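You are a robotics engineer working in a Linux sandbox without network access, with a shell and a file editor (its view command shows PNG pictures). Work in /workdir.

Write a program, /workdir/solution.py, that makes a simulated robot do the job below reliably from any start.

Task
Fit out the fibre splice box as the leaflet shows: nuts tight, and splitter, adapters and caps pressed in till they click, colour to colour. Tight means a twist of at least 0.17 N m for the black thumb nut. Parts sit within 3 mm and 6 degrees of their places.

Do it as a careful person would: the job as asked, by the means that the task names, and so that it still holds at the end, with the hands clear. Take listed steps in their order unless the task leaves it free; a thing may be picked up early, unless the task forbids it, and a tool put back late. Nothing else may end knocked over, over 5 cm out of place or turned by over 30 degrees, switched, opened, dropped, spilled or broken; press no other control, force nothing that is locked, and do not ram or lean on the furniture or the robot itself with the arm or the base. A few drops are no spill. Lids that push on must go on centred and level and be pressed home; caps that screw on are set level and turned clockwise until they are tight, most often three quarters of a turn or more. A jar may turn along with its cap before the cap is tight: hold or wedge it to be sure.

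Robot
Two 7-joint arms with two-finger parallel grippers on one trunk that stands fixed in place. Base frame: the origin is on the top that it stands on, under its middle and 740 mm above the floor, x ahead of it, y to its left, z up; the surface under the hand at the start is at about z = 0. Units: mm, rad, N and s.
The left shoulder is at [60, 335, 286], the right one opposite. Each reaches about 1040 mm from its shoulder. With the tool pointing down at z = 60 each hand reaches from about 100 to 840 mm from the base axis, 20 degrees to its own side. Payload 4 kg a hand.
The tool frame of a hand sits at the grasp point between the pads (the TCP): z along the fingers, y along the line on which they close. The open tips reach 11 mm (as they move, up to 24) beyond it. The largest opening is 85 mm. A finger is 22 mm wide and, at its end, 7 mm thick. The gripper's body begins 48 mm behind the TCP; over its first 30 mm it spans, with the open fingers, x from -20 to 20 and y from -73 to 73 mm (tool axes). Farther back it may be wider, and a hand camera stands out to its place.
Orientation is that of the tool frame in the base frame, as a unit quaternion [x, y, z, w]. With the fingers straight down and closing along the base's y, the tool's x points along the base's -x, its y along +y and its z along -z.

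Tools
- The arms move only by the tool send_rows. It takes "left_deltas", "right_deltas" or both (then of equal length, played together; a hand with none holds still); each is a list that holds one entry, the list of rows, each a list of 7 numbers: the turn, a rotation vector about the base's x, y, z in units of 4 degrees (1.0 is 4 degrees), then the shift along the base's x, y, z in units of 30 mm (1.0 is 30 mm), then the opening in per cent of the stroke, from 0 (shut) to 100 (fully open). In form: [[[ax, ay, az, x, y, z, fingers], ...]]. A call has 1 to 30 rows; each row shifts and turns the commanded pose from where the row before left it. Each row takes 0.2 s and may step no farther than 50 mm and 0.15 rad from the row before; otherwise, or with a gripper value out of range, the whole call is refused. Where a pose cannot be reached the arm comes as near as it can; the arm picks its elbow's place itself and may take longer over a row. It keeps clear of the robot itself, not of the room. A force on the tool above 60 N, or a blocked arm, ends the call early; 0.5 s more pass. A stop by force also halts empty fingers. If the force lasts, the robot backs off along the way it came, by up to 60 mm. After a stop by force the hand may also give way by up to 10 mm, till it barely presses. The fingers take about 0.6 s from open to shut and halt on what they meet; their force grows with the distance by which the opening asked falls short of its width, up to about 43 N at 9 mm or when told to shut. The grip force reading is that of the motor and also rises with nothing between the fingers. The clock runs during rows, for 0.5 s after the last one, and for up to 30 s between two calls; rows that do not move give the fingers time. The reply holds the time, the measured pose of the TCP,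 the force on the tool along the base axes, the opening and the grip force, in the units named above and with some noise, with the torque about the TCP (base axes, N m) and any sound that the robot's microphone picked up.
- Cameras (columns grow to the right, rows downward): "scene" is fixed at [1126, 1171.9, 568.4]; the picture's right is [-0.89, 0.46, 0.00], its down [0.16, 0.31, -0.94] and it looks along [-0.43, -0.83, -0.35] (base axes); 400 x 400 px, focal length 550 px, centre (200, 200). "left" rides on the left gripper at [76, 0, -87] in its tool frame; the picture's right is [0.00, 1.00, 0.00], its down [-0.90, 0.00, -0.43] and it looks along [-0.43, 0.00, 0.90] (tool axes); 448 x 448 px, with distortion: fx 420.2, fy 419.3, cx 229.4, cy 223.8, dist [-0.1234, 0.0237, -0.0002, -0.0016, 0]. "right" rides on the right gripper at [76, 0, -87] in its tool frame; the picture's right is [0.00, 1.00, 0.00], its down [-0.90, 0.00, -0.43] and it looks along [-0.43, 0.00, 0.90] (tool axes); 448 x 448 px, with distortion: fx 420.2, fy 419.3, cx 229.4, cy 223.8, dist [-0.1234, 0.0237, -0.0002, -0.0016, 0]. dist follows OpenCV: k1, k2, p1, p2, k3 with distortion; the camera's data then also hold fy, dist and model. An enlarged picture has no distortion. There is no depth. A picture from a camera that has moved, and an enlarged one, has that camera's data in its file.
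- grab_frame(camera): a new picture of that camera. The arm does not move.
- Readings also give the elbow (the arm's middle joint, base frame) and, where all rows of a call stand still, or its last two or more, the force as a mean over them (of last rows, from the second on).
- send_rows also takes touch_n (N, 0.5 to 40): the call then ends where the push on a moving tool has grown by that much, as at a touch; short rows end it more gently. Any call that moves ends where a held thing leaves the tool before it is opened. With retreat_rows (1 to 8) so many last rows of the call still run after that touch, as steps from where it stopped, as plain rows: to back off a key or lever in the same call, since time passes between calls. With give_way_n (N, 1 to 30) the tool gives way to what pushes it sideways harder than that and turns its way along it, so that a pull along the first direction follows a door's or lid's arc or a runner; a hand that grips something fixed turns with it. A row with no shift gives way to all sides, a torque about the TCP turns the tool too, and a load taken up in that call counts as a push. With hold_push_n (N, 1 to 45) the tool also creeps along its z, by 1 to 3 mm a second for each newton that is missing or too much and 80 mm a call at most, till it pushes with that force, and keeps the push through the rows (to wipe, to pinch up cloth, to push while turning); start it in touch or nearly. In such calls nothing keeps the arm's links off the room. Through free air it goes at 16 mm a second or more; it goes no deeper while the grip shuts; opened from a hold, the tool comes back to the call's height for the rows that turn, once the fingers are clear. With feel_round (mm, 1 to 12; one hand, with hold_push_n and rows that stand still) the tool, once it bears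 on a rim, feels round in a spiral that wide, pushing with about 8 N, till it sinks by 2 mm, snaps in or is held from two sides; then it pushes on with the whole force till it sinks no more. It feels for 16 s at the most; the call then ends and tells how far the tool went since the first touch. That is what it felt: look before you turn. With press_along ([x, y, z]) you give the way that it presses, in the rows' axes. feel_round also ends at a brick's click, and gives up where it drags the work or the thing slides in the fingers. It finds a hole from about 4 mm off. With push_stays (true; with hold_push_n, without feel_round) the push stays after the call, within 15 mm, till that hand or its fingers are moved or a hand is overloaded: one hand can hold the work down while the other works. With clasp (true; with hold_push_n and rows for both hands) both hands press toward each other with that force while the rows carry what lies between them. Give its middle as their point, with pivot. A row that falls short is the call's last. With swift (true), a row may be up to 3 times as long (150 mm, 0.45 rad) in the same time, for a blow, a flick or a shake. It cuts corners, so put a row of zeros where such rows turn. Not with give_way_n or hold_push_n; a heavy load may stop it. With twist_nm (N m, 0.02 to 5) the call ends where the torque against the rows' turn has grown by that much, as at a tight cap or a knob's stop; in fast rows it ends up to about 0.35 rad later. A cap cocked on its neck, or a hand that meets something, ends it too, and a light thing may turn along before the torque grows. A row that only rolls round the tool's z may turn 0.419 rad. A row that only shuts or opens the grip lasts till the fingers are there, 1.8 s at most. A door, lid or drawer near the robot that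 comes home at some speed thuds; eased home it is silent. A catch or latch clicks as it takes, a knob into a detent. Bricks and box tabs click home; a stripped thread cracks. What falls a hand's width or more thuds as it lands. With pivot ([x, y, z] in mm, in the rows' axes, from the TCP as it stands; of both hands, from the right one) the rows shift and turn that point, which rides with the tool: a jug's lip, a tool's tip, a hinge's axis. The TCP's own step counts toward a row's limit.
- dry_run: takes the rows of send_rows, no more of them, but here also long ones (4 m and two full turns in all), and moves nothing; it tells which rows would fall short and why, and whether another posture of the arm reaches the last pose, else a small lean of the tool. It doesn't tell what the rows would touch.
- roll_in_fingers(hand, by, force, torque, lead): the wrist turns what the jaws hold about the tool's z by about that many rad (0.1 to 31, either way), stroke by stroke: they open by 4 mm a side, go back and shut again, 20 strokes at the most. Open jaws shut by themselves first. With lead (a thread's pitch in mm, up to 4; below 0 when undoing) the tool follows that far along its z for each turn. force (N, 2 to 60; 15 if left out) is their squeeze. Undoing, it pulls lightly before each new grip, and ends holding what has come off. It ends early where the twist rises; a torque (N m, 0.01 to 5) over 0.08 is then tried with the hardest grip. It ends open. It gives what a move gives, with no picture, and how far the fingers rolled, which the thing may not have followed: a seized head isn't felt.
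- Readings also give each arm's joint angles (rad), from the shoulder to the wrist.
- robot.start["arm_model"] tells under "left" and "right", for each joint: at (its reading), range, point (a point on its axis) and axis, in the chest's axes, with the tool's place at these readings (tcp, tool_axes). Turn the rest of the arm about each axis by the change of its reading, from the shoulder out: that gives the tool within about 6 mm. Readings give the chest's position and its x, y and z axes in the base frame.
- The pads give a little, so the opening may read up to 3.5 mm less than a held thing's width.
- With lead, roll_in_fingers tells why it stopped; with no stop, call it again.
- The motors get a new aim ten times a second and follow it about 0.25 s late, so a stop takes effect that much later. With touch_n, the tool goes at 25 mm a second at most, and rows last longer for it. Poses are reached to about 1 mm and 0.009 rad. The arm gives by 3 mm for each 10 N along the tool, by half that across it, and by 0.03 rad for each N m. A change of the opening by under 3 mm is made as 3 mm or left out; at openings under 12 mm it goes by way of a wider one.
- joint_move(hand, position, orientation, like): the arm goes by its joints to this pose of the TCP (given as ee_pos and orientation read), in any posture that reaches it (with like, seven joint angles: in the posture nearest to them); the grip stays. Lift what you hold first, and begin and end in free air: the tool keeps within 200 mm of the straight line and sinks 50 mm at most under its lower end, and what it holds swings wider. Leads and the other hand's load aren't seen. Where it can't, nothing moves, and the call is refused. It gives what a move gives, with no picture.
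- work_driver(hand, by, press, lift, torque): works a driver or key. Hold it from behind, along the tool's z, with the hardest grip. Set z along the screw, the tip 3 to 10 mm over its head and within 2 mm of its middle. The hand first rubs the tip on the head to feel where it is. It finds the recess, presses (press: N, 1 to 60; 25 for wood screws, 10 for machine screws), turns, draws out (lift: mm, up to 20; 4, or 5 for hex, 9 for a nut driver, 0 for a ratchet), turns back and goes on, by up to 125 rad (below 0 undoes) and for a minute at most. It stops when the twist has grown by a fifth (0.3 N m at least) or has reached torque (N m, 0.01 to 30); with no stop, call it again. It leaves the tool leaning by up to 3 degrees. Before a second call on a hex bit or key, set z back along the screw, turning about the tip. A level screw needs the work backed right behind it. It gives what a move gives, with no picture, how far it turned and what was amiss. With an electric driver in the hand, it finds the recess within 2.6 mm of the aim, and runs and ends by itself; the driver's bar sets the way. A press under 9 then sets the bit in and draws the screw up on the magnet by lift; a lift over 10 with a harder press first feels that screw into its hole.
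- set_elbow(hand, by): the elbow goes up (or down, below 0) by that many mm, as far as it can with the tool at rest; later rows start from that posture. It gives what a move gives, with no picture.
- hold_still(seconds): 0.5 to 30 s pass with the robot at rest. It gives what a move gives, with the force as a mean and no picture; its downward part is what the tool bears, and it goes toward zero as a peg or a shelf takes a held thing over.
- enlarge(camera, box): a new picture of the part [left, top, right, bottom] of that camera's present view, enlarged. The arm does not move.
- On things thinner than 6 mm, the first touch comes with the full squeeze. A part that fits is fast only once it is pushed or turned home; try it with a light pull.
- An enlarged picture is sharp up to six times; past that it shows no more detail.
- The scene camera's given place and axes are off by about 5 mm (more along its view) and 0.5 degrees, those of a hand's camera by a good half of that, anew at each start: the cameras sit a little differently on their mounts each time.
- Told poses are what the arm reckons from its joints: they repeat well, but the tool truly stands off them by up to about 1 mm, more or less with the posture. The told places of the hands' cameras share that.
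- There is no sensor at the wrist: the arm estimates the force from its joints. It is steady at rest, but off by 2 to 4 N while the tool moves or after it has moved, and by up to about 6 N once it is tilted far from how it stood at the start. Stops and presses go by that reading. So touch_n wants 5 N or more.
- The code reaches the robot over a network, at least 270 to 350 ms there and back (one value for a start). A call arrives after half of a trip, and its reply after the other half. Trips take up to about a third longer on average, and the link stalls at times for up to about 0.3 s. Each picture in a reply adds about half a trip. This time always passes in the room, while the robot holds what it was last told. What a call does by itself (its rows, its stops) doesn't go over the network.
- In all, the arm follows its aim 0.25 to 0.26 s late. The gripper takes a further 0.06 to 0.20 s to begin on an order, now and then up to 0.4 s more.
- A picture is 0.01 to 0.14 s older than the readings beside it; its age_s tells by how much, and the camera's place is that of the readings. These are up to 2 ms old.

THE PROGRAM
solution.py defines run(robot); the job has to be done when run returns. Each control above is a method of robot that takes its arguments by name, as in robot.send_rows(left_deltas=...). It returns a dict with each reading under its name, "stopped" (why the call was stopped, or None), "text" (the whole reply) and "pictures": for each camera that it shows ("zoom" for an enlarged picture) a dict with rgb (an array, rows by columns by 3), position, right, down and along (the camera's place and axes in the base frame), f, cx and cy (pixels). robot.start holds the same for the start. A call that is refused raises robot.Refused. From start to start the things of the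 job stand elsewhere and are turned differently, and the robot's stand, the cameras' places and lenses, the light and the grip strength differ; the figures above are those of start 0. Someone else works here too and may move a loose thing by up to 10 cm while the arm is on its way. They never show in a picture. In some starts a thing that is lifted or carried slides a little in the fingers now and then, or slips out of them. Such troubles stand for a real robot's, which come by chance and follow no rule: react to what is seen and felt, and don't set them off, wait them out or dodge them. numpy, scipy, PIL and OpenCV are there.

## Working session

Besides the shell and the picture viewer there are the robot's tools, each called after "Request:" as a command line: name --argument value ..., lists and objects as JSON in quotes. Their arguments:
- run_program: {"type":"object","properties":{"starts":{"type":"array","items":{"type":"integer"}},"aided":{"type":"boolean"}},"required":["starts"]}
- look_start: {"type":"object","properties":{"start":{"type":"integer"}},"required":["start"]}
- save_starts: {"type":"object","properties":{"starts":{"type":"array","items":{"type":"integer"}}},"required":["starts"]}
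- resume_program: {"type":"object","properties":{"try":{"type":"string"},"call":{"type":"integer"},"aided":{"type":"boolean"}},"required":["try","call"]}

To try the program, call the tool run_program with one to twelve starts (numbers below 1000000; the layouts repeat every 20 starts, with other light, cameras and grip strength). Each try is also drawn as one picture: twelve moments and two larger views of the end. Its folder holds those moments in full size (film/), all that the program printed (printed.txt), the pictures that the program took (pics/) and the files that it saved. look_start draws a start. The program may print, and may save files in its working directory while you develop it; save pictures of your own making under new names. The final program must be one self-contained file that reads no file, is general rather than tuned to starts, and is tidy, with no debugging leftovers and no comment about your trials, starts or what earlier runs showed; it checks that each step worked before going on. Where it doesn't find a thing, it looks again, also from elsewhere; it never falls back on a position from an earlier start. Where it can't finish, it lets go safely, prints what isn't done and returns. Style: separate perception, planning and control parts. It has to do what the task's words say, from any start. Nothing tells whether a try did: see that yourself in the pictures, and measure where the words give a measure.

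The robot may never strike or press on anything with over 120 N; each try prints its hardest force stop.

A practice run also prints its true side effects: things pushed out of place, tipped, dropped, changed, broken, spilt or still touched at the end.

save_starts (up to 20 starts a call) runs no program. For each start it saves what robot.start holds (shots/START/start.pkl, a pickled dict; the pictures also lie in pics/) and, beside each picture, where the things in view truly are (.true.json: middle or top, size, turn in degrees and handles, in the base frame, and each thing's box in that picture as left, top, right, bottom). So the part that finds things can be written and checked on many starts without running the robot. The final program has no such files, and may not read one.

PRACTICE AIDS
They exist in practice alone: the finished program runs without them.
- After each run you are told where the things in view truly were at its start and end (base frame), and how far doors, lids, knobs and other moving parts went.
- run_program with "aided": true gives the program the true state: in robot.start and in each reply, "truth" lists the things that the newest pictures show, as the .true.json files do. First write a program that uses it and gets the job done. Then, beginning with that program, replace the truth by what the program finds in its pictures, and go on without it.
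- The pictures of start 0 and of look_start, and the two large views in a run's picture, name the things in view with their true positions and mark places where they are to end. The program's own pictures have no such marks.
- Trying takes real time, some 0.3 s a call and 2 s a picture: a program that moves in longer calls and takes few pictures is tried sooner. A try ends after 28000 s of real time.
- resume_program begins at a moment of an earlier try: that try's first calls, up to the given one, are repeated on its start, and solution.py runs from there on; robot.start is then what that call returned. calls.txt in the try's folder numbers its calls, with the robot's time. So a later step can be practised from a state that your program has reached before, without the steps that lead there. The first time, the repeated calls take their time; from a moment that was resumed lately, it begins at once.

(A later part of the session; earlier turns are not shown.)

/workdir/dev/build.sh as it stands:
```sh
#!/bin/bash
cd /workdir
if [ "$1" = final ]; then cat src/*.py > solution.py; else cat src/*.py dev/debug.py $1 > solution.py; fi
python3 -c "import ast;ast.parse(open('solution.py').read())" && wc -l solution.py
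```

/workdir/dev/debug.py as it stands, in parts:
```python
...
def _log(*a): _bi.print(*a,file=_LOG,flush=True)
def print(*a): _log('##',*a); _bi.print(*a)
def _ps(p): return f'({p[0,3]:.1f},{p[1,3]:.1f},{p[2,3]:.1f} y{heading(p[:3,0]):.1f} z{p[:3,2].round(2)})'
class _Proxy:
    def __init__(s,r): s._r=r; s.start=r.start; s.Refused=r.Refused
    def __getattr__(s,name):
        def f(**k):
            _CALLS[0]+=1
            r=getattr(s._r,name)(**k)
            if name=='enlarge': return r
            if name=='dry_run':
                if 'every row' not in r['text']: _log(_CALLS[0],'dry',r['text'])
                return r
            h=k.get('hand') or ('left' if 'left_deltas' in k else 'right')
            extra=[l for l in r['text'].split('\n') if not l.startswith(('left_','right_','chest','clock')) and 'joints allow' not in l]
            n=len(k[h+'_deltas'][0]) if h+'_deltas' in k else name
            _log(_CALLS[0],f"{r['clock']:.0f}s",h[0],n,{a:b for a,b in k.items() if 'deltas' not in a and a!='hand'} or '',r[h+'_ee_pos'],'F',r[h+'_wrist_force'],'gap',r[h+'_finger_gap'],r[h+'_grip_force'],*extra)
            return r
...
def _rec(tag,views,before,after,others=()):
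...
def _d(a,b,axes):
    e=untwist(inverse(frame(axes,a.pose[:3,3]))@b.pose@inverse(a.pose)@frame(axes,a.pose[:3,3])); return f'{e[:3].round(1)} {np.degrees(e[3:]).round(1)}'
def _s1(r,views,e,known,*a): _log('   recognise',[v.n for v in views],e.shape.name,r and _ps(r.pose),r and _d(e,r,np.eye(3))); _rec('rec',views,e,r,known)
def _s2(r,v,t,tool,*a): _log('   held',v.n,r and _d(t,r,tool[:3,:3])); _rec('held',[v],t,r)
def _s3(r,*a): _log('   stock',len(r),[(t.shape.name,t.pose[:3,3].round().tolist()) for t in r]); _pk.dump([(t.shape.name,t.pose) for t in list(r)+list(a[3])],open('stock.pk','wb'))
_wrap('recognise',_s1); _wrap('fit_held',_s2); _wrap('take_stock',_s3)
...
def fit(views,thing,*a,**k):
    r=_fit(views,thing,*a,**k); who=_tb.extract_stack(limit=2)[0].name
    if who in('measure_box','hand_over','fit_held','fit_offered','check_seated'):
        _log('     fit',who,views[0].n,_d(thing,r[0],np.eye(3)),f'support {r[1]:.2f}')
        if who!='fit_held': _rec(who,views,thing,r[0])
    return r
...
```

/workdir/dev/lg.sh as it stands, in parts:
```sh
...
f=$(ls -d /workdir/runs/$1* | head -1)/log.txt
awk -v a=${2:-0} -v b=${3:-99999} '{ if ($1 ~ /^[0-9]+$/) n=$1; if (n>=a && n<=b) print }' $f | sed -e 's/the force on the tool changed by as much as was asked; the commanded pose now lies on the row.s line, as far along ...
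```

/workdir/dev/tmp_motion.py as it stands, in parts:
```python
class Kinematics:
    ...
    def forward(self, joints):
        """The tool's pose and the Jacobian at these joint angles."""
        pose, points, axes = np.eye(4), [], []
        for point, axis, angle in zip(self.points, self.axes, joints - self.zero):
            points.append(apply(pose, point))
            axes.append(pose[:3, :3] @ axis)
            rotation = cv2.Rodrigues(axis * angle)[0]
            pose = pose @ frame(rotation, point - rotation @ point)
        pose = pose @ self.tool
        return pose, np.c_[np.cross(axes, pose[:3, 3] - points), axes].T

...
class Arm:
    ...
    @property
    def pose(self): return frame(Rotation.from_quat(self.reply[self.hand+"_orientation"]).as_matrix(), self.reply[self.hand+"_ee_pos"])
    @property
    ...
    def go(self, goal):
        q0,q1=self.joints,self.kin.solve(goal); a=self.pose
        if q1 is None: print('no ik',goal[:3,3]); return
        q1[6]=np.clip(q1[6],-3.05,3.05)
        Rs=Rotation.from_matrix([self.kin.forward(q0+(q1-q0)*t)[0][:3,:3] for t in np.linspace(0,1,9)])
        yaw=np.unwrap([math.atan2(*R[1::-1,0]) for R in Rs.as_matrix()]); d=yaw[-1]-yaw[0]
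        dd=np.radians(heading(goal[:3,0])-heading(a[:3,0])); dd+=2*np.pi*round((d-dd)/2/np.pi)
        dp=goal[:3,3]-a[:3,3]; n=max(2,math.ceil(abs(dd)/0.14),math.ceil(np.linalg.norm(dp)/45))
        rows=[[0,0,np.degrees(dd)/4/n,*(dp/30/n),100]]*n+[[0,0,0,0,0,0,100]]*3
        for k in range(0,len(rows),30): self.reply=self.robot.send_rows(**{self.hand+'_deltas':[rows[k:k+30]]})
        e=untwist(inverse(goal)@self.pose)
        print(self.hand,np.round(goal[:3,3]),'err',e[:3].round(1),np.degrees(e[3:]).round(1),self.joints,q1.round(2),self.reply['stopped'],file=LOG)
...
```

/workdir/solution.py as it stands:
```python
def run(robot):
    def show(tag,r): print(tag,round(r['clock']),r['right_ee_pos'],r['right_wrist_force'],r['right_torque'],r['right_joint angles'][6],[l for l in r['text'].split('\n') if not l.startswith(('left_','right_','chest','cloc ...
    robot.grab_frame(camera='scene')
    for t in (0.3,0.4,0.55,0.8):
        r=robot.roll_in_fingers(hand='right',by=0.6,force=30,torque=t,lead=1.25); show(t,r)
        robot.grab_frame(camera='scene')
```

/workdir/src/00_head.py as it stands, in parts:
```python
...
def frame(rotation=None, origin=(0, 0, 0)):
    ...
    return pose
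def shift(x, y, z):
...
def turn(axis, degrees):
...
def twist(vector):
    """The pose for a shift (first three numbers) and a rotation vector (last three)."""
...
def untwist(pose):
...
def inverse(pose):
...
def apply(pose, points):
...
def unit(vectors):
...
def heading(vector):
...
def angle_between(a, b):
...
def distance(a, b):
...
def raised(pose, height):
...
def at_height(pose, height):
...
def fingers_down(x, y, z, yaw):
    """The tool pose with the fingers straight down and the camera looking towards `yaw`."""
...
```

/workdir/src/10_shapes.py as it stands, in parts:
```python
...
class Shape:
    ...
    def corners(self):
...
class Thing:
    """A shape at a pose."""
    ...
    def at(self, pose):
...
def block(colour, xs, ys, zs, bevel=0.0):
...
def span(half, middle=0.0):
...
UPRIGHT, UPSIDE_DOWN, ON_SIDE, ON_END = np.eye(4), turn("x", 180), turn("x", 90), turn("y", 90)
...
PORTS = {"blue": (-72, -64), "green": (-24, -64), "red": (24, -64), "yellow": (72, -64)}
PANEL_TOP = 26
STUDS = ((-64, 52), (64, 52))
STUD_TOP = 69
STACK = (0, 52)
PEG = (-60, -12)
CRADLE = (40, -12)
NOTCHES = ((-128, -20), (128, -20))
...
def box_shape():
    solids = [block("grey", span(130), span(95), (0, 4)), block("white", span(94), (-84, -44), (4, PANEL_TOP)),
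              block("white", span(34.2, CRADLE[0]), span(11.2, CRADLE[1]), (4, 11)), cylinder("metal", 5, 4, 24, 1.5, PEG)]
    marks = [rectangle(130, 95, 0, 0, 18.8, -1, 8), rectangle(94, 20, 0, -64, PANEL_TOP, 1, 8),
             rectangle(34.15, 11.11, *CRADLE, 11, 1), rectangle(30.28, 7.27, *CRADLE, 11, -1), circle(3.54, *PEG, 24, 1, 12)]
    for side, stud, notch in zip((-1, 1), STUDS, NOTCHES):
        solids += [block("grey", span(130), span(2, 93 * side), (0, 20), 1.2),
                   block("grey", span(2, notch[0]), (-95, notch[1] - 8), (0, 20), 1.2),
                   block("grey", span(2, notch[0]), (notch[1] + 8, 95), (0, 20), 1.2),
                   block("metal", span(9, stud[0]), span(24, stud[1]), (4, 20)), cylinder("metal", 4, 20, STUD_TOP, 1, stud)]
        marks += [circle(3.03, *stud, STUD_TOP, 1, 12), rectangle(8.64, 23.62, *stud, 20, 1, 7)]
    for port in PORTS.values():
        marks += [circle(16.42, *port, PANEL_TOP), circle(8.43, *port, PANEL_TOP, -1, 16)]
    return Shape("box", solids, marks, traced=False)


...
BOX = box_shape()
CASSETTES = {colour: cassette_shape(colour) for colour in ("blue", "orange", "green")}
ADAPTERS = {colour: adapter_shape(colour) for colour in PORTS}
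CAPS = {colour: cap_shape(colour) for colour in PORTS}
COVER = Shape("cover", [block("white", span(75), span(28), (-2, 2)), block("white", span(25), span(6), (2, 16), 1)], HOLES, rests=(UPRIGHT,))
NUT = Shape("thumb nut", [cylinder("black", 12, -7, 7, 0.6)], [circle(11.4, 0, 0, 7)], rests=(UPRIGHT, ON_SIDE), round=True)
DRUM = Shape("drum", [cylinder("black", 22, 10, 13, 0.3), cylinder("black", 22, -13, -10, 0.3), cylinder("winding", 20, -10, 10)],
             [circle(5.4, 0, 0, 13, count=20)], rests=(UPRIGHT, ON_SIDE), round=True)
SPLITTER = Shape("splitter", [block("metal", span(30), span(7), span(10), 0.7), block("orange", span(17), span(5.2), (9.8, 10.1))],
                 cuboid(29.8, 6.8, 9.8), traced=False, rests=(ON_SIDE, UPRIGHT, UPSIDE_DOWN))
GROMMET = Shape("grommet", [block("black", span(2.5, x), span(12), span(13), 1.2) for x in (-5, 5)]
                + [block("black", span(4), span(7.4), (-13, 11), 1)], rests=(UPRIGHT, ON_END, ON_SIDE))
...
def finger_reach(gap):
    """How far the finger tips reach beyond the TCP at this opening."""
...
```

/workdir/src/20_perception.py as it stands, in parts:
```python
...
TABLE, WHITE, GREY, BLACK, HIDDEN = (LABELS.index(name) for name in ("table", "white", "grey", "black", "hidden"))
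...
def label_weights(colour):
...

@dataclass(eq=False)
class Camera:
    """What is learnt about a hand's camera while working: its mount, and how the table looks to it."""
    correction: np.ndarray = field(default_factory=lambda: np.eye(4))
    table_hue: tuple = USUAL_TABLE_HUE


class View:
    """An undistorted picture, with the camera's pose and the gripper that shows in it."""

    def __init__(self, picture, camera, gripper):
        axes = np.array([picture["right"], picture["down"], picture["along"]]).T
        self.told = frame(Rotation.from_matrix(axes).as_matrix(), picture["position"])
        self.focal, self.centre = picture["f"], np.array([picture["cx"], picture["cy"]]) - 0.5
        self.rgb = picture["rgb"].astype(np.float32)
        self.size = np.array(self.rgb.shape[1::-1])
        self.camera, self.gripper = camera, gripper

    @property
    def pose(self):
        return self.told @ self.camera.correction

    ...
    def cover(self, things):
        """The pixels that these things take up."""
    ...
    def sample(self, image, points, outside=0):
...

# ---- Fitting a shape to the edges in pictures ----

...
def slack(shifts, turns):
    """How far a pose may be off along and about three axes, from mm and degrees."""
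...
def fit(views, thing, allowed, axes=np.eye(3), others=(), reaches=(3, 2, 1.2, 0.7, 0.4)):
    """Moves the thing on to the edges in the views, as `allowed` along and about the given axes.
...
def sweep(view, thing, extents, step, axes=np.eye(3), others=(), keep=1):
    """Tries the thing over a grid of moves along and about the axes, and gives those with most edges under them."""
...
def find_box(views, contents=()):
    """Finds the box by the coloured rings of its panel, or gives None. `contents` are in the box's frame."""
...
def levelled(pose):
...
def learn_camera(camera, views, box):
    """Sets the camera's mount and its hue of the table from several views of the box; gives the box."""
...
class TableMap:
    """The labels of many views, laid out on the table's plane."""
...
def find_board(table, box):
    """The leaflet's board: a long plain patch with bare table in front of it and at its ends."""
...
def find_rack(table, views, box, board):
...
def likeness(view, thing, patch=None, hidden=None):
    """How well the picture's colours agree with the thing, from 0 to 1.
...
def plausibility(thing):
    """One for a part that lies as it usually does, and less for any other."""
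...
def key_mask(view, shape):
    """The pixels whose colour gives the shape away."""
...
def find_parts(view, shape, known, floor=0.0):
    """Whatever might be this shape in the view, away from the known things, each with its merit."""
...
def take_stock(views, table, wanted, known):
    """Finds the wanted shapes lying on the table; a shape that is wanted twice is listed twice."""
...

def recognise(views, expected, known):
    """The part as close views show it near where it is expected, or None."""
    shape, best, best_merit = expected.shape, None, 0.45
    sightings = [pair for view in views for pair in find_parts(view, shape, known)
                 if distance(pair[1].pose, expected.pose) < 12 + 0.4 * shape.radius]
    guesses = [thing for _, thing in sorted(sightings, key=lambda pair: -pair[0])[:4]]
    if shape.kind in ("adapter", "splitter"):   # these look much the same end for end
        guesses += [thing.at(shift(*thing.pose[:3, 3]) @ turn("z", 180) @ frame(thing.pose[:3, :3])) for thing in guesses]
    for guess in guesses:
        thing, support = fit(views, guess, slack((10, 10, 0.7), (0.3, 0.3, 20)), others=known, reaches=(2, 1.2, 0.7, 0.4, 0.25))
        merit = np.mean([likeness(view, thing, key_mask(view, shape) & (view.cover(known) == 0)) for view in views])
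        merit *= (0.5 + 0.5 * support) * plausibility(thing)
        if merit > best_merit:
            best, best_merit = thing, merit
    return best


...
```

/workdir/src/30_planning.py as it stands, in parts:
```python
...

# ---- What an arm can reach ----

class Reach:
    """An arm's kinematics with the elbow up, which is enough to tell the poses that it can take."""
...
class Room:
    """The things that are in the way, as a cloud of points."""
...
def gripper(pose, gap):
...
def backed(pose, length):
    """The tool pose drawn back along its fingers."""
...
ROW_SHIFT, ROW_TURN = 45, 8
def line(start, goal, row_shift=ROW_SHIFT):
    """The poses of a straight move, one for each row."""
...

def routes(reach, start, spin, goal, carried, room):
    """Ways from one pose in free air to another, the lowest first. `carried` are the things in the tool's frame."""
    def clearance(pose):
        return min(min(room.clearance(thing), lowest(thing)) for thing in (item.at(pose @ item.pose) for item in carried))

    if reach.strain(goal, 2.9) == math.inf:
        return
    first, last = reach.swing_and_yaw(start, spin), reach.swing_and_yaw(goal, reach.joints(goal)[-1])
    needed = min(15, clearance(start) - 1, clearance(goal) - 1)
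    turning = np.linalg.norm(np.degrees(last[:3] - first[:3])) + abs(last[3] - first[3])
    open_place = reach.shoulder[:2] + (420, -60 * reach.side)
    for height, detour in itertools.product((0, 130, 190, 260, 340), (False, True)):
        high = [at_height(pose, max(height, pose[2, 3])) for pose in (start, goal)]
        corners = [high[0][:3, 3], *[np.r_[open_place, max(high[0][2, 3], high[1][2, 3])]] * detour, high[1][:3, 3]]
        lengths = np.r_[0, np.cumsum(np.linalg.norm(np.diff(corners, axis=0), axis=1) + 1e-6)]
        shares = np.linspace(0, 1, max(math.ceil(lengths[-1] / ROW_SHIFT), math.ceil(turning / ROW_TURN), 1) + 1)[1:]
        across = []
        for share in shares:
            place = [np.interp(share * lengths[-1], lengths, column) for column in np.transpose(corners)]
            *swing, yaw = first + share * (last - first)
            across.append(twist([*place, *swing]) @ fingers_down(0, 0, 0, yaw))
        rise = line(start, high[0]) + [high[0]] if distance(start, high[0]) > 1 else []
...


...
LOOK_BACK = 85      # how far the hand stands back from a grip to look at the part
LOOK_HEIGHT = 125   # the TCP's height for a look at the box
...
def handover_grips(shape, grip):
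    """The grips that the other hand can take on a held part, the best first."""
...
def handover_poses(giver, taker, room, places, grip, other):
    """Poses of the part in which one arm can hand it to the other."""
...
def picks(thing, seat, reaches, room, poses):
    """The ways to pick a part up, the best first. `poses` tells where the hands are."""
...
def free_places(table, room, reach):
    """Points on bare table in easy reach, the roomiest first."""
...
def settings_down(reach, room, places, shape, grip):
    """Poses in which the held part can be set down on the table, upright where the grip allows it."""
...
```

```bash
cd /workdir; cp -r src /tmp/src_v1; python3 - <<'E'
p='src/10_shapes.py'; s=open(p).read()
s=s.replace('block("grey", span(130), span(95), (0, 4))','block("grey", span(130), span(95), (0, FLOOR))')
s=s.replace('PANEL_TOP = 26\n','FLOOR = 6\nPANEL_TOP = 26\n')
s=s.replace('''GROMMET = Shape(''','''LABEL = np.array([(x, y, 10.1) for x in range(-15, 16) for y in range(-4, 5)])     # points on the splitter's label
GROMMET = Shape(''')
open(p,'w').write(s)

p='src/30_planning.py'; s=open(p).read()
old=s[s.index("@dataclass(eq=False)\nclass Step"):s.index("# ---- What an arm can reach")]
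s=s.replace(old,'''@dataclass(eq=False)
class Step:
    """One part of the leaflet: where it goes in the box, and how it is fixed there."""
    shape: Shape
    seat: np.ndarray    # the part's pose in the box's frame
    entry: float        # how far above its seat the part first meets the box
    fixing: str = "lay"     # "lay", "press" or "screw"
    tight: float = 0    # how far above its seat it stops until it is pressed or screwed


def leaflet():
    steps = [Step(CASSETTES[colour], shift(*STACK, z), STUD_TOP + 6 - z) for colour, z in (("blue", 26), ("orange", 38), ("green", 50))]
    steps += [Step(COVER, shift(*STACK, 58), 13)]
    steps += [Step(NUT, shift(*stud, 67), 9, "screw", 6.5) for stud in STUDS]
    steps += [Step(DRUM, shift(*PEG, FLOOR + 13), 18), Step(SPLITTER, shift(*CRADLE, FLOOR + 10), 5, "press", 1)]
    steps += [Step(GROMMET, shift(*notch, FLOOR + 13), 14) for notch in NOTCHES]
    steps += [Step(ADAPTERS[colour], shift(*port, PANEL_TOP + 6), 12, "press", 5) for colour, port in PORTS.items()]
    return steps + [Step(CAPS[colour], shift(*port, PANEL_TOP + 20.5), 10.5, "press", 1.5) for colour, port in PORTS.items()]


''')
s=s.replace('''def routes(reach''','''def descent(goal, step, start):
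    """The poses that lower a part from the height `start` to below its seat, slowly where it may meet something."""
    heights = [start]
    while heights[-1] > step.tight - 6:
        near = abs(heights[-1] - step.entry) < 3.5 or heights[-1] < step.tight + 5
        heights.append(heights[-1] - (1.5 if near else 4))
    return [raised(goal, height) for height in heights[1:]]


def routes(reach''')
open(p,'w').write(s)

p='src/20_perception.py'; s=open(p).read()
s=s[:s.index("def recognise(")]+'''def label_up(views, thing, others=()):
    """The splitter with its label on the side where the views show it; any other part as it is."""
    def evidence(option):
        total = 0
        for view in views:
            facing = unit(view.pose[:3, 3] - option.pose[:3, 3]) @ option.pose[:3, 2]
            labels = view.sample(np.where(view.cover(others), HIDDEN, view.labels), apply(option.pose, LABEL), HIDDEN)
            if facing > 0.08 and (labels != HIDDEN).sum() > 20:
                total += facing * (label_weights("orange")[labels[labels != HIDDEN]].mean() - 0.2)
        return total

    return max((thing, thing.at(thing.pose @ UPSIDE_DOWN)), key=evidence) if thing.shape is SPLITTER else thing


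def recognise(views, place, shapes, known):
    """The part that close views show near a place, which is one of the shapes, or None."""
    best, best_merit = None, 0.45
    for shape in shapes:
        sightings = [pair for view in views for pair in find_parts(view, shape, known)
                     if np.linalg.norm(pair[1].pose[:2, 3] - place[:2]) < 12 + 0.4 * shape.radius]
        guesses = [thing for _, thing in sorted(sightings, key=lambda pair: -pair[0])[:4]]
        if shape.kind == "adapter":     # it looks much the same end for end
            guesses += [thing.at(shift(*thing.pose[:3, 3]) @ turn("z", 180) @ frame(thing.pose[:3, :3])) for thing in guesses]
        for guess in guesses:
            thing, support = fit(views, guess, slack((10, 10, 0.7), (0.3, 0.3, 20)), others=known, reaches=(2, 1.2, 0.7, 0.4, 0.25))
            merit = np.mean([likeness(view, thing, key_mask(view, shape) & (view.cover(known) == 0)) for view in views])
            merit *= (0.5 + 0.5 * support) * plausibility(thing)
            if merit > best_merit:
                best, best_merit = thing, merit
    return best and label_up(views, best)


def fit_held(view, thing, tool):
    """The held part as the hand's own camera shows it, or None. It may have slid between the pads."""
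    axes = tool[:3, :3]
    guess = sweep(view, thing, slack((3, 2.5, 0), (0, 0, 1.5)), 0.5, axes)[0]
    steady, support = fit([view], guess, slack((1.5, 1, 0.4), (0.4, 1, 1)), axes, reaches=(1, 0.7, 0.4, 0.25))
    slid, slid_support = max((fit([view], guess, slack((5, 1, 5), (0.4, 10, 1)), axes, reaches=(2, 1.2, 0.7, 0.4, 0.25))
                              for guess in sweep(view, steady, slack((9, 0, 9), (0, 16, 0)), 1.2, axes, keep=4)), key=lambda pair: pair[1])
    best, support = (slid, slid_support) if slid_support > support + 0.15 else (steady, support)
    return label_up([view], best) if support > 0.35 else None


def height_above_seat(view, seated, entry, others):
    """How far above its seat a part stands in the box, or None if it is not there."""
    guess = sweep(view, seated.at(raised(seated.pose, entry / 2)), slack((0, 0, entry / 2 + 1), (0, 0, 0)), 0.6, others=others)[0]
    thing, support = fit([view], guess, slack((0.5, 0.5, 3), (0.5, 0.5, 1)), others=others, reaches=(1.5, 1, 0.6, 0.4))
    return thing.pose[2, 3] - seated.pose[2, 3] if support > 0.35 and likeness(view, thing) > 0.4 else None
'''
open(p,'w').write(s)
E
cat > src/40_control.py <<'E'

# ======================================================================================
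# Control
# ======================================================================================

FULL_GAP = 85.2
TOUCH = 8           # N
GIVE = 0.42         # mm that the arm gives for each N
THREAD = 1.1        # mm that a nut sinks in a turn
TWISTS = (0.22, 0.3)    # N m: to run a nut down, and then to make sure of it


class Trouble(Exception):
    """Something did not go as planned; the step may be tried again."""


class Lost(Trouble):
    """A thing is no longer where it was last known to be."""

    def __init__(self, thing, how):
        super().__init__(f"the {thing.shape.name} {how}")
        self.thing = thing


def around(thing, margin):
    """The corners of a block that holds the thing with a margin."""
    low, high = thing.shape.corners.min(axis=0) - margin, thing.shape.corners.max(axis=0) + margin
    return apply(thing.pose, list(itertools.product(*zip(low, high))))


class Arm:
    """One arm with its gripper and camera, and what it holds. `aim` is the pose that it was last told."""

    def __init__(self, robot, readings, hand):
        self.robot, self.readings, self.hand = robot, readings, hand
        self.reach, self.camera = Reach(robot.start, hand), Camera()
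        self.lens = robot.start["pictures"][hand]
        axes = np.array([self.lens[name] for name in ("right", "down", "along")]).T
        self.mount = inverse(self.pose) @ frame(axes, self.lens["position"])
        self.aim, self.opening = self.pose, self.gap
        self.shape = self.grip = None

    def reading(self, name):
        return np.array(self.readings[f"{self.hand}_{name}"], float)

    @property
    def pose(self):
        return frame(Rotation.from_quat(self.reading("orientation")).as_matrix(), self.reading("ee_pos"))

    @property
    def gap(self):
        return float(self.reading("finger_gap"))

    @property
    def held(self):
        return Thing(self.shape, self.pose @ inverse(self.grip.tool))

    @property
    def body(self):
        return gripper(self.pose, self.grip.width - 1 if self.grip else self.gap)

    def call(self, control, **arguments):
        try:
            reply = getattr(self.robot, control)(**arguments)
        except self.robot.Refused as refusal:
            raise Trouble(f"the robot refused {control}: {refusal}") from refusal
        self.readings.update(reply)
        return reply

    # ---- Moving ----

    def rows(self, poses):
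        rows = []
        for before, after in zip([self.aim, *poses], poses):
            change = Rotation.from_matrix(after[:3, :3] @ before[:3, :3].T).as_rotvec(degrees=True)
            rows.append([*(change / 4).tolist(), *((after - before)[:3, 3] / 30).tolist(), 100 * min(self.opening / FULL_GAP, 1)])
        return {f"{self.hand}_deltas": [rows]}

    def can_follow(self, poses):
        some = poses[::-math.ceil(len(poses) / 30)][::-1]
        try:
            return "fall short" not in self.robot.dry_run(**self.rows(some))["text"]
        except self.robot.Refused:
            return False

    def send(self, poses, **options):
        """Moves through the poses and gives the last reply. Any stop but an asked-for touch is trouble."""
        for first in range(0, len(poses), 30):
            some = poses[first:first + 30]
            reply = self.call("send_rows", **self.rows(some), **options)
            touched = "as much as was asked" in (reply["stopped"] or "")
            fault = "out of reach" if "out of reach" in reply["text"] else not touched and reply["stopped"]
            if touched:
                self.aim = at_height(some[-1], self.pose[2, 3]) if some[-1][2, 2] < -0.99 else self.pose
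            else:
                self.aim = self.pose if fault else some[-1]
            self.check_hold()
            if fault:
                raise Trouble(f"the {self.hand} arm {fault}")
            if touched:
                break
        return reply

    def glide(self, poses):
        """Moves through free air, and learns from where it arrives how far the arm stands off its aim."""
        self.send(poses + poses[-1:])
        self.aim = self.aim @ twist(0.5 * untwist(inverse(self.aim) @ self.pose))

    def move(self, goal, row_shift=25):
        self.glide(line(self.aim, goal, row_shift))

    def feel(self, poses, touch=TOUCH):
        """Moves through the poses, and tells whether the tool met something on the way."""
        return bool(self.send(poses + poses[-1:], touch_n=touch)["stopped"])

    def press(self, lowest_height):
        """Pushes down harder and harder, but not below a height; tells whether something snapped."""
        snapped, rest = False, self.reading("wrist_force")[2]
        for force in (14, 22, 30, 38, 45, 50):
            push = self.reading("wrist_force")[2] - min(rest, 0)
            snapped = "snap" in self.send(line(self.aim, raised(self.aim, -GIVE * np.clip(force - push, 2, 14)), 2))["text"]
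            if snapped or self.pose[2, 3] < lowest_height:
                break
        self.send(line(self.aim, at_height(self.aim, self.pose[2, 3]), 8))
        return snapped

    # ---- Holding ----

    def set_opening(self, opening):
        self.opening = opening
        self.send([self.aim])

    def fits(self, grip, tolerance):
        return abs(self.gap + 0.8 - grip.width) < tolerance

    def check_hold(self):
        if self.shape and not self.fits(self.grip, 4):
            lost, self.shape, self.grip = self.held, None, None
            raise Lost(lost, "left the fingers")

    def take(self, thing, grip):
        """Shuts the fingers on a part; tells whether it is between them, and else opens them again."""
        opening = self.opening
        self.set_opening(0)
        if self.fits(grip, 2.5):
            self.shape, self.grip = thing.shape, replace(grip, tool=inverse(thing.pose) @ self.pose)
        else:
            self.set_opening(opening)
        return self.shape is not None

    def let_go(self, play=8):
        width, self.shape, self.grip = self.grip.width, None, None
        self.set_opening(width + play)

    # ---- Looking ----

    def look(self, points=None):
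        """A view of the camera's whole field, or enlarged to these points."""
        size = self.lens["rgb"].shape[0]
        box = [0, 0, size, size]
        if points is not None:
            local = apply(inverse(self.pose @ self.mount @ self.camera.correction), points)
            flat = local[:, :2] / np.maximum(local[:, 2:], 1)
            flat *= 1 + self.lens.get("dist", [0])[0] * np.minimum((flat ** 2).sum(axis=1, keepdims=True), 1)
            pixels = flat * self.lens["f"] + (self.lens["cx"], self.lens["cy"])
            side = int(np.clip(np.ptp(pixels, axis=0).max(), 80, size))
            left, top = np.clip((pixels.min(axis=0) + pixels.max(axis=0) - side) / 2, 0, size - side).astype(int).tolist()
            box = [left, top, left + side, top + side]
        return View(self.robot.enlarge(camera=self.hand, box=box)["pictures"]["zoom"], self.camera, self.body)

    def measure_held(self):
        """Finds where the part sits in the fingers."""
        thing = fit_held(self.look(around(self.held, 12)), self.held, self.pose)
        if thing is None:
            raise Trouble(f"the {self.shape.name} does not sit well in the fingers")
        self.grip = replace(self.grip, tool=inverse(thing.pose) @ self.pose)


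class Bench:
    """The two arms, what is known of the things on the table, and the moves that find them."""

    # Places and headings for a look over the table, as for the left hand; each survey takes the next set.
    SURVEYS = (((390, 100, 180), (340, 30, 90), (590, 30, 90), (600, 300, 90), (450, 330, 150)),
               ((330, 230, 200), (420, 120, 130), (520, 0, 60), (660, 130, 90), (560, 400, 120), (360, 400, 170)))

    def __init__(self, robot):
        readings = dict(robot.start)
        self.arms = {hand: Arm(robot, readings, hand) for hand in HANDS}
        self.surveys = itertools.cycle(self.SURVEYS)
        self.box = self.table = None
        self.fixtures, self.stock = [], []
        self.fitted = []    # in the box's frame

    def other(self, arm):
        return next(other for other in self.arms.values() if other is not arm)

    def contents(self):
        return [item.at(self.box.pose @ item.pose) for item in self.fitted]

    def known(self):
        return [self.box, *self.contents(), *self.fixtures]

    def room(self, without=None):
        return Room([thing for thing in self.known() + self.stock if thing is not without])

    # ---- Getting about ----

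    def try_travel(self, arm, goal, opening=None, beside=False):
        """Goes to a pose in free air, if there is a way. Unless the hands are to meet, the other one makes room."""
        other = self.other(arm)
        if not beside and distance(other.pose, self.parking(other)) > 20:
            self.park(other)
        carried = [gripper(np.eye(4), max(arm.gap, opening or 0))]
        if arm.shape:
            carried.append(Thing(arm.shape, inverse(arm.grip.tool)))
        things = [other.body] + (self.known() + self.stock if self.box else [])
        ways = routes(arm.reach, arm.aim, arm.reading("joint angles")[6] * arm.reach.side, goal, carried, Room(things))
        for poses in itertools.islice(ways, 4):
            if len(poses) < 4 or arm.can_follow(poses):
                arm.opening = opening or arm.opening
                arm.glide(poses + [goal])
                return True
        return False

    def travel(self, arm, goal, opening=None, beside=False):
        if not self.try_travel(arm, goal, opening, beside):
            raise Trouble(f"the {arm.hand} hand found no way to {goal[:3, 3].round()}")

    @staticmethod
    def parking(arm):
        return fingers_down(470, 480 * arm.reach.side, 320, 120 * arm.reach.side)

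    def park(self, arm):
        self.travel(arm, self.parking(arm), beside=True)

    # ---- Looking ----

    def view_from(self, arm, x, y, z, yaw):
        return [arm.look()] if self.try_travel(arm, fingers_down(x, y, z, yaw), FULL_GAP) else []

    def survey(self, wanted):
        """Looks over the whole table for the box, the fixtures and the wanted shapes."""
        for arm in self.arms.values():
            if self.box is None:
                arm.move(at_height(arm.aim, 340), ROW_SHIFT)
        places = next(self.surveys)
        views = [view for arm in self.arms.values() for x, y, yaw in places
                 for view in self.view_from(arm, x, y * arm.reach.side, 340, yaw * arm.reach.side)]
        box = find_box(views, self.fitted)
        if box is None:
            raise Trouble("the box was not found")
        self.box = box
        if self.table is None:
            self.fixtures = [thing for thing in [find_board(TableMap(views), box)] if thing]
            for arm in reversed(self.arms.values()):
                self.calibrate(arm)
            self.table = TableMap(views)
            board = find_board(self.table, self.box)
            self.fixtures = [thing for thing in (board, find_rack(self.table, views, self.box, board)) if thing]
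        self.stock = take_stock(views, TableMap(views), wanted, self.known())

    def calibrate(self, arm):
        (x, y), side = self.box.pose[:2, 3], arm.reach.side
        views = [view for dx, dy, z, yaw in ((40, 50, 190, 70), (40, -50, 190, 70), (0, 0, 160, 160), (20, 0, 190, 250))
                 for view in self.view_from(arm, x + dx, y + dy * side, z, yaw * side)]
        box = learn_camera(arm.camera, views, self.box)
        if box is None:
            raise Trouble(f"the {arm.hand} camera did not see the box well")
        self.box = box

    def search(self, thing):
        """Looks for a part round about where it last was, and puts it back into the stock if it is found."""
        x, y = thing.pose[:2, 3]
        arm, views = self.arms["left" if y > 0 else "right"], []
        for yaw in (90, 150, 30, 200):
            reach = min(1, 650 / math.hypot(x, y))
            if len(views) < 2:
                views += self.view_from(arm, max(x * reach, 300), y * reach, 270, yaw * arm.reach.side)
        self.stock += take_stock(views, self.table, [thing.shape], self.known() + self.stock)

    def inspect(self, arm, tool, thing):
        """Looks closely at a part from both sides of a grip; gives it as it is seen, or None."""
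        views = []
        for aside in sorted((35, -35), key=lambda aside: distance(arm.pose, tool @ shift(0, aside, 0))):
            if self.try_travel(arm, backed(tool, LOOK_BACK) @ shift(0, aside, 0), FULL_GAP):
                views.append(arm.look(around(thing, 16)))
        if not views:
            self.travel(arm, backed(tool, LOOK_BACK), FULL_GAP)
            views.append(arm.look(around(thing, 16)))
        return recognise(views, thing.pose[:3, 3], [thing.shape], self.known())

    def measure_box(self, view, covers):
        """The box as this view shows it, with the errors of its camera."""
        others = self.contents() + covers
        box, support = fit([view], self.box, slack((3, 3, 0.7), (0.1, 0.1, 1)), others=others, reaches=(2.5, 1.5, 0.8, 0.5, 0.3))
        if support < 0.5:
            raise Lost(self.box, "is not where it was")
        self.box = box.at(levelled(box.pose))
        return box


class Job(Bench):
    """The moves that fit the parts."""

    def __init__(self, robot):
        super().__init__(robot)
        self.steps = leaflet()     # those still to do

    # ---- Fetching a part ----

    def pick_up(self, step):
        things = [thing for thing in self.stock if thing.shape is step.shape]
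        thing, looked = min(things, key=lambda thing: distance(thing.pose, self.box.pose @ step.seat)), None
        for _ in range(4):
            pick = self.choose_pick(thing, step)
            arm = self.arms[pick.hand]
            if looked and looked.hand == pick.hand and angle_between(looked.tool[:3, 0], pick.tool[:3, 0]) < 50:
                break
            seen, looked = self.inspect(arm, pick.tool, thing), pick
            if seen is None:
                raise Lost(thing, "is not where it was")
            thing.pose = seen.pose
        self.travel(arm, backed(pick.tool, 50), pick.opening)
        arm.move(backed(pick.tool, 28))
        if arm.feel(line(arm.aim, pick.tool, 4.5)) or not arm.take(thing, pick.grip):
            raise Lost(thing, "did not come between the fingers")
        self.stock.remove(thing)
        arm.move(raised(arm.aim, 55), 20)
        return arm

    def choose_pick(self, thing, step):
        reaches = {hand: arm.reach for hand, arm in self.arms.items()}
        poses = {hand: arm.aim for hand, arm in self.arms.items()}
        for pick in picks(thing, self.box.pose @ step.seat, reaches, self.room(without=thing), poses):
            return pick
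        raise Trouble(f"there is no way to take hold of the {thing.shape.name}")

    def offer(self, giver, taker):
        """Brings the two hands together for a handover; gives the grip that the taker is to use, or None."""
        room = self.room()
        places = [place + (0, 0, 110) for place in free_places(self.table, room, giver.reach)[:40]] + [(480, 0, 200)]
        for grip in handover_grips(giver.shape, giver.grip):
            for pose in itertools.islice(handover_poses(giver.reach, taker.reach, room, places, giver.grip, grip), 3):
                if self.try_travel(giver, pose @ giver.grip.tool) and \
                        self.try_travel(taker, backed(pose @ grip.tool, 70), FULL_GAP, beside=True):
                    return grip
        return None

    def hand_over(self, giver):
        """Passes the part to the other hand, which takes it from its top; gives the arm that then holds it."""
        taker = self.other(giver)
        for _ in range(2):
            grip = self.offer(giver, taker)
            if grip is None:
                break
            giver.measure_held()
            view = taker.look(around(giver.held, 9))
            guess = sweep(view, giver.held, slack((2.5, 2.5, 0), (0, 0, 0)), 0.7, taker.pose[:3, :3], [giver.body])[0]
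            thing, _ = fit([view], guess, slack((1, 1, 1), (0.7, 0.7, 0.7)), others=[giver.body], reaches=(1.5, 1, 0.6, 0.4))
            if label_up([view], thing, [giver.body]) is not thing:
                giver.grip = giver.grip.turned(UPSIDE_DOWN)
                continue
            taker.opening = grip.width + 10
            taker.move(backed(thing.pose @ grip.tool, 28))
            if taker.feel(line(taker.aim, thing.pose @ grip.tool, 4.5)) or not taker.take(thing, grip):
                taker.move(backed(taker.aim, 70))
                giver.send([giver.aim])
                continue
            giver.let_go(14)
            giver.move(backed(giver.aim, 80))
            return taker
        return giver

    def set_down(self, arm):
        room, shape = self.room(), arm.shape
        for pose in itertools.islice(settings_down(arm.reach, room, free_places(self.table, room, arm.reach), shape, arm.grip), 8):
            tool = pose @ arm.grip.tool
            if self.try_travel(arm, raised(tool, 55)):
                arm.move(raised(tool, 20))
                arm.feel(line(arm.aim, raised(tool, -3), 2.5), 6)
                self.stock.append(Thing(shape, pose))
                arm.let_go(12)
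                arm.move(backed(arm.aim, 55))
                return
        raise Trouble(f"there is no room to set the {shape.name} down")

    def placings(self, arm, step):
        return placings(arm.reach, self.room(), self.box.pose @ step.seat, arm.shape, arm.grip)

    def fetch(self, step):
        """Gives the arm that holds the step's part ready to go in."""
        for _ in range(4):
            arm = self.pick_up(step)
            if not any(self.placings(arm, step)):
                arm = self.hand_over(arm)
            if any(self.placings(arm, step)):
                return arm
            self.set_down(arm)
        raise Trouble(f"the {step.shape.name} could not be turned the right way")

    # ---- Fitting a part ----

    def line_up(self, arm, step):
        """Brings the held part over its place, looks at both, and gives the tool's pose for the part on its seat."""
        for _, tool in itertools.islice(self.placings(arm, step), 4):
            seat = inverse(self.box.pose) @ tool @ inverse(arm.grip.tool)
            if self.try_travel(arm, at_height(tool, LOOK_HEIGHT)):
                arm.measure_held()
                goal = self.measure_box(arm.look(), [arm.held]).pose @ seat @ arm.grip.tool
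                if not arm.grip.from_above:
                    break
                return goal
        raise Trouble(f"the {step.shape.name} could not be brought over its place")

    @staticmethod
    def insert(arm, goal, step):
        """Lowers the held part as far as it goes without force; tells whether that is far enough."""
        for aside in ((0, 0), (0, 0), (1, 0), (-1, 0), (0, 1), (0, -1)):
            target = shift(*aside, 0) @ goal
            arm.move(raised(target, step.entry + 4))
            for touch in (TOUCH, 1.5 * TOUCH):
                if not arm.feel(descent(target, step, arm.aim[2, 3] - goal[2, 3]), touch):
                    return False
                if arm.pose[2, 3] - goal[2, 3] < step.tight + 2:
                    return True
                target = shift(*(goal - arm.pose)[:2, 3], 0) @ target
        return False

    @staticmethod
    def screw_down(arm, goal, step):
        """Turns the nut that has been set on its stud until it is tight, and leaves the fingers open."""
        arm.shape = arm.grip = None
        turned, twists = 0, list(TWISTS)
        while twists and turned < 70:
            first = len(twists) == len(TWISTS)
            reply = arm.call("roll_in_fingers", hand=arm.hand, by=15 if first else 0.5, force=30, torque=twists[0], lead=THREAD)
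            turned += reply["fingers rolled"]
            if "twist" in reply["text"] or not first:
                twists.pop(0)
            arm.aim, arm.opening = arm.pose, arm.gap
            arm.move(at_height(arm.aim, goal[2, 3] + max(0, step.tight - THREAD * turned / math.tau)))
        if twists:
            raise Trouble("the thumb nut does not get tight")

    def press_on_top(self, arm, step):
        """Pushes a part home with the shut fingers; tells whether it snapped."""
        top = apply(self.box.pose @ step.seat, (0, 0, step.shape.corners[:, 2].max()))
        goal = frame(fingers_down(0, 0, 0, heading(-arm.aim[:3, 0]))[:3, :3], top + (0, 0, finger_reach(0)))
        arm.move(raised(goal, step.entry + 25))
        arm.set_opening(0)
        snapped = arm.feel(descent(goal, step, step.entry + 25)) and step.fixing == "press" and arm.press(goal[2, 3] - 3)
        arm.move(raised(goal, step.entry + 25))
        return snapped

    def check_seated(self, arm, step):
        """Draws the hand back and tells how far above its seat the part stands, or None if it is not there."""
        arm.move(at_height(arm.aim, max(LOOK_HEIGHT, step.seat[2, 3] + 105)))
        view = arm.look()
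        box = self.measure_box(view, [Thing(step.shape, self.box.pose @ step.seat)])
        others = [box] + [item.at(box.pose @ item.pose) for item in self.fitted]
        return height_above_seat(view, Thing(step.shape, box.pose @ step.seat), step.entry, others)

    def put(self, arm, step):
        for _ in range(3):
            goal = self.line_up(arm, step)
            if self.insert(arm, goal, step):
                break
            arm.move(at_height(arm.aim, LOOK_HEIGHT))
        else:
            raise Trouble(f"the {step.shape.name} does not go in")
        fast = True
        if step.fixing == "screw":
            self.screw_down(arm, goal, step)
        else:
            fast = step.fixing == "lay" or arm.press(goal[2, 3] - 2.5)
            arm.let_go()
        if not fast:
            fast = self.press_on_top(arm, step)
        height = self.check_seated(arm, step)
        print("  seated", step.shape.name, fast, height and round(height, 1))

    # ---- The whole job ----

    def recover(self):
        """Draws both hands back into free air, and sets down whatever they hold."""
        for arm in self.arms.values():
            if not arm.shape and distance(arm.pose, self.parking(arm)) > 20:
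                arm.move(backed(arm.aim, 55))
        for arm in self.arms.values():
            if arm.shape:
                arm.move(raised(arm.aim, max(0, LOOK_HEIGHT - arm.aim[2, 3])))
                self.set_down(arm)

    def work(self):
        """Does the steps in their order, and gives up when one of them has failed too often."""
        trouble, failures = None, 0
        while self.steps and failures < 8:
            step = self.steps[0]
            try:
                if trouble:
                    lost, trouble = getattr(trouble, "thing", None), None
                    self.stock = [thing for thing in self.stock if thing is not lost]
                    self.recover()
                    if lost and lost.shape is BOX:
                        self.stock = []
                    elif lost:
                        self.search(lost)
                if not any(thing.shape is step.shape for thing in self.stock):
                    self.survey([step.shape for step in self.steps])
                if not any(thing.shape is step.shape for thing in self.stock):
                    raise Trouble(f"the {step.shape.name} was not found")
                self.put(self.fetch(step), step)
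                self.fitted.append(Thing(step.shape, step.seat))
                self.steps.pop(0)
                failures = 0
            except Trouble as error:
                print(f"Trouble: {error}")
                trouble, failures = error, failures + 1


def run(robot):
    job = Job(robot)
    job.work()
    for arm in job.arms.values():
        job.park(arm)
E
python3 - <<'E'
p='/workdir/dev/debug.py'; s=open(p).read()
s=s.replace("def _s1(r,views,e,known,*a): _log('   recognise',[v.n for v in views],e.shape.name,r and _ps(r.pose),r and _d(e,r,np.eye(3))); _rec('rec',views,e,r,known)",
"def _s1(r,views,place,shapes,known,*a): _log('   recognise',[v.n for v in views],shapes[0].name,place.round(1),r and r.shape.name,r and _ps(r.pose)); _rec('rec',views,Thing(shapes[0],shift(*place)),r,known)")
s=s.replace("_log('   stock',len(r),[(t.shape.name,t.pose[:3,3].round().tolist()) for t in r]); _pk.dump([(t.shape.name,t.pose) for t in list(r)+list(a[3])],open('stock.pk','wb'))",
"_log('   stock',[v.n for v in a[0]],len(r),[(t.shape.name,t.pose[:3,3].round().tolist()) for t in r]); _pk.dump([(t.shape.name,t.pose) for t in list(r)+list(a[3])],open(f'stock{_CALLS[0]}.pk','wb'))")
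s=s.replace("""    if who in('measure_box','hand_over','fit_held','fit_offered','check_seated'):
        _log('     fit',who,views[0].n,_d(thing,r[0],np.eye(3)),f'support {r[1]:.2f}')
        if who!='fit_held': _rec(who,views,thing,r[0])""","""    if who=='<genexpr>': who=_tb.extract_stack(limit=3)[0].name+'*'
    if who in('measure_box','hand_over','fit_held','fit_held*','height_above_seat'):
        _log('     fit',who,views[0].n,_d(thing,r[0],np.eye(3)),f'support {r[1]:.2f}',f'like {likeness(views[0],r[0]):.2f}' if who[0]=='h' else '')
        if who[:3]!='fit': _rec(who,views,thing,r[0],k.get('others',()))""")
s=s.replace("def print(*a): _log('##',*a); _bi.print(*a)","""def print(*a):
    _log('##',*a)
    if not str(a[0]).startswith(' '): _bi.print(_CALLS[0],*a)""")
open(p,'w').write(s)
E
dev/build.sh
```

```text
1725 solution.py
```

```bash
cd /workdir; python3 - <<'E'
p='/workdir/dev/debug.py'; s=open(p).read()
s=s.replace("            h=k.get('hand') or","""            if name=='roll_in_fingers' and 'fingers rolled' not in r: _log('KEYS',list(r)); r['fingers rolled']=float(r['text'].split('fingers rolled:')[1].split()[0])
            h=k.get('hand') or""")
open(p,'w').write(s)
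E
dev/build.sh
```

```text
1726 solution.py
```

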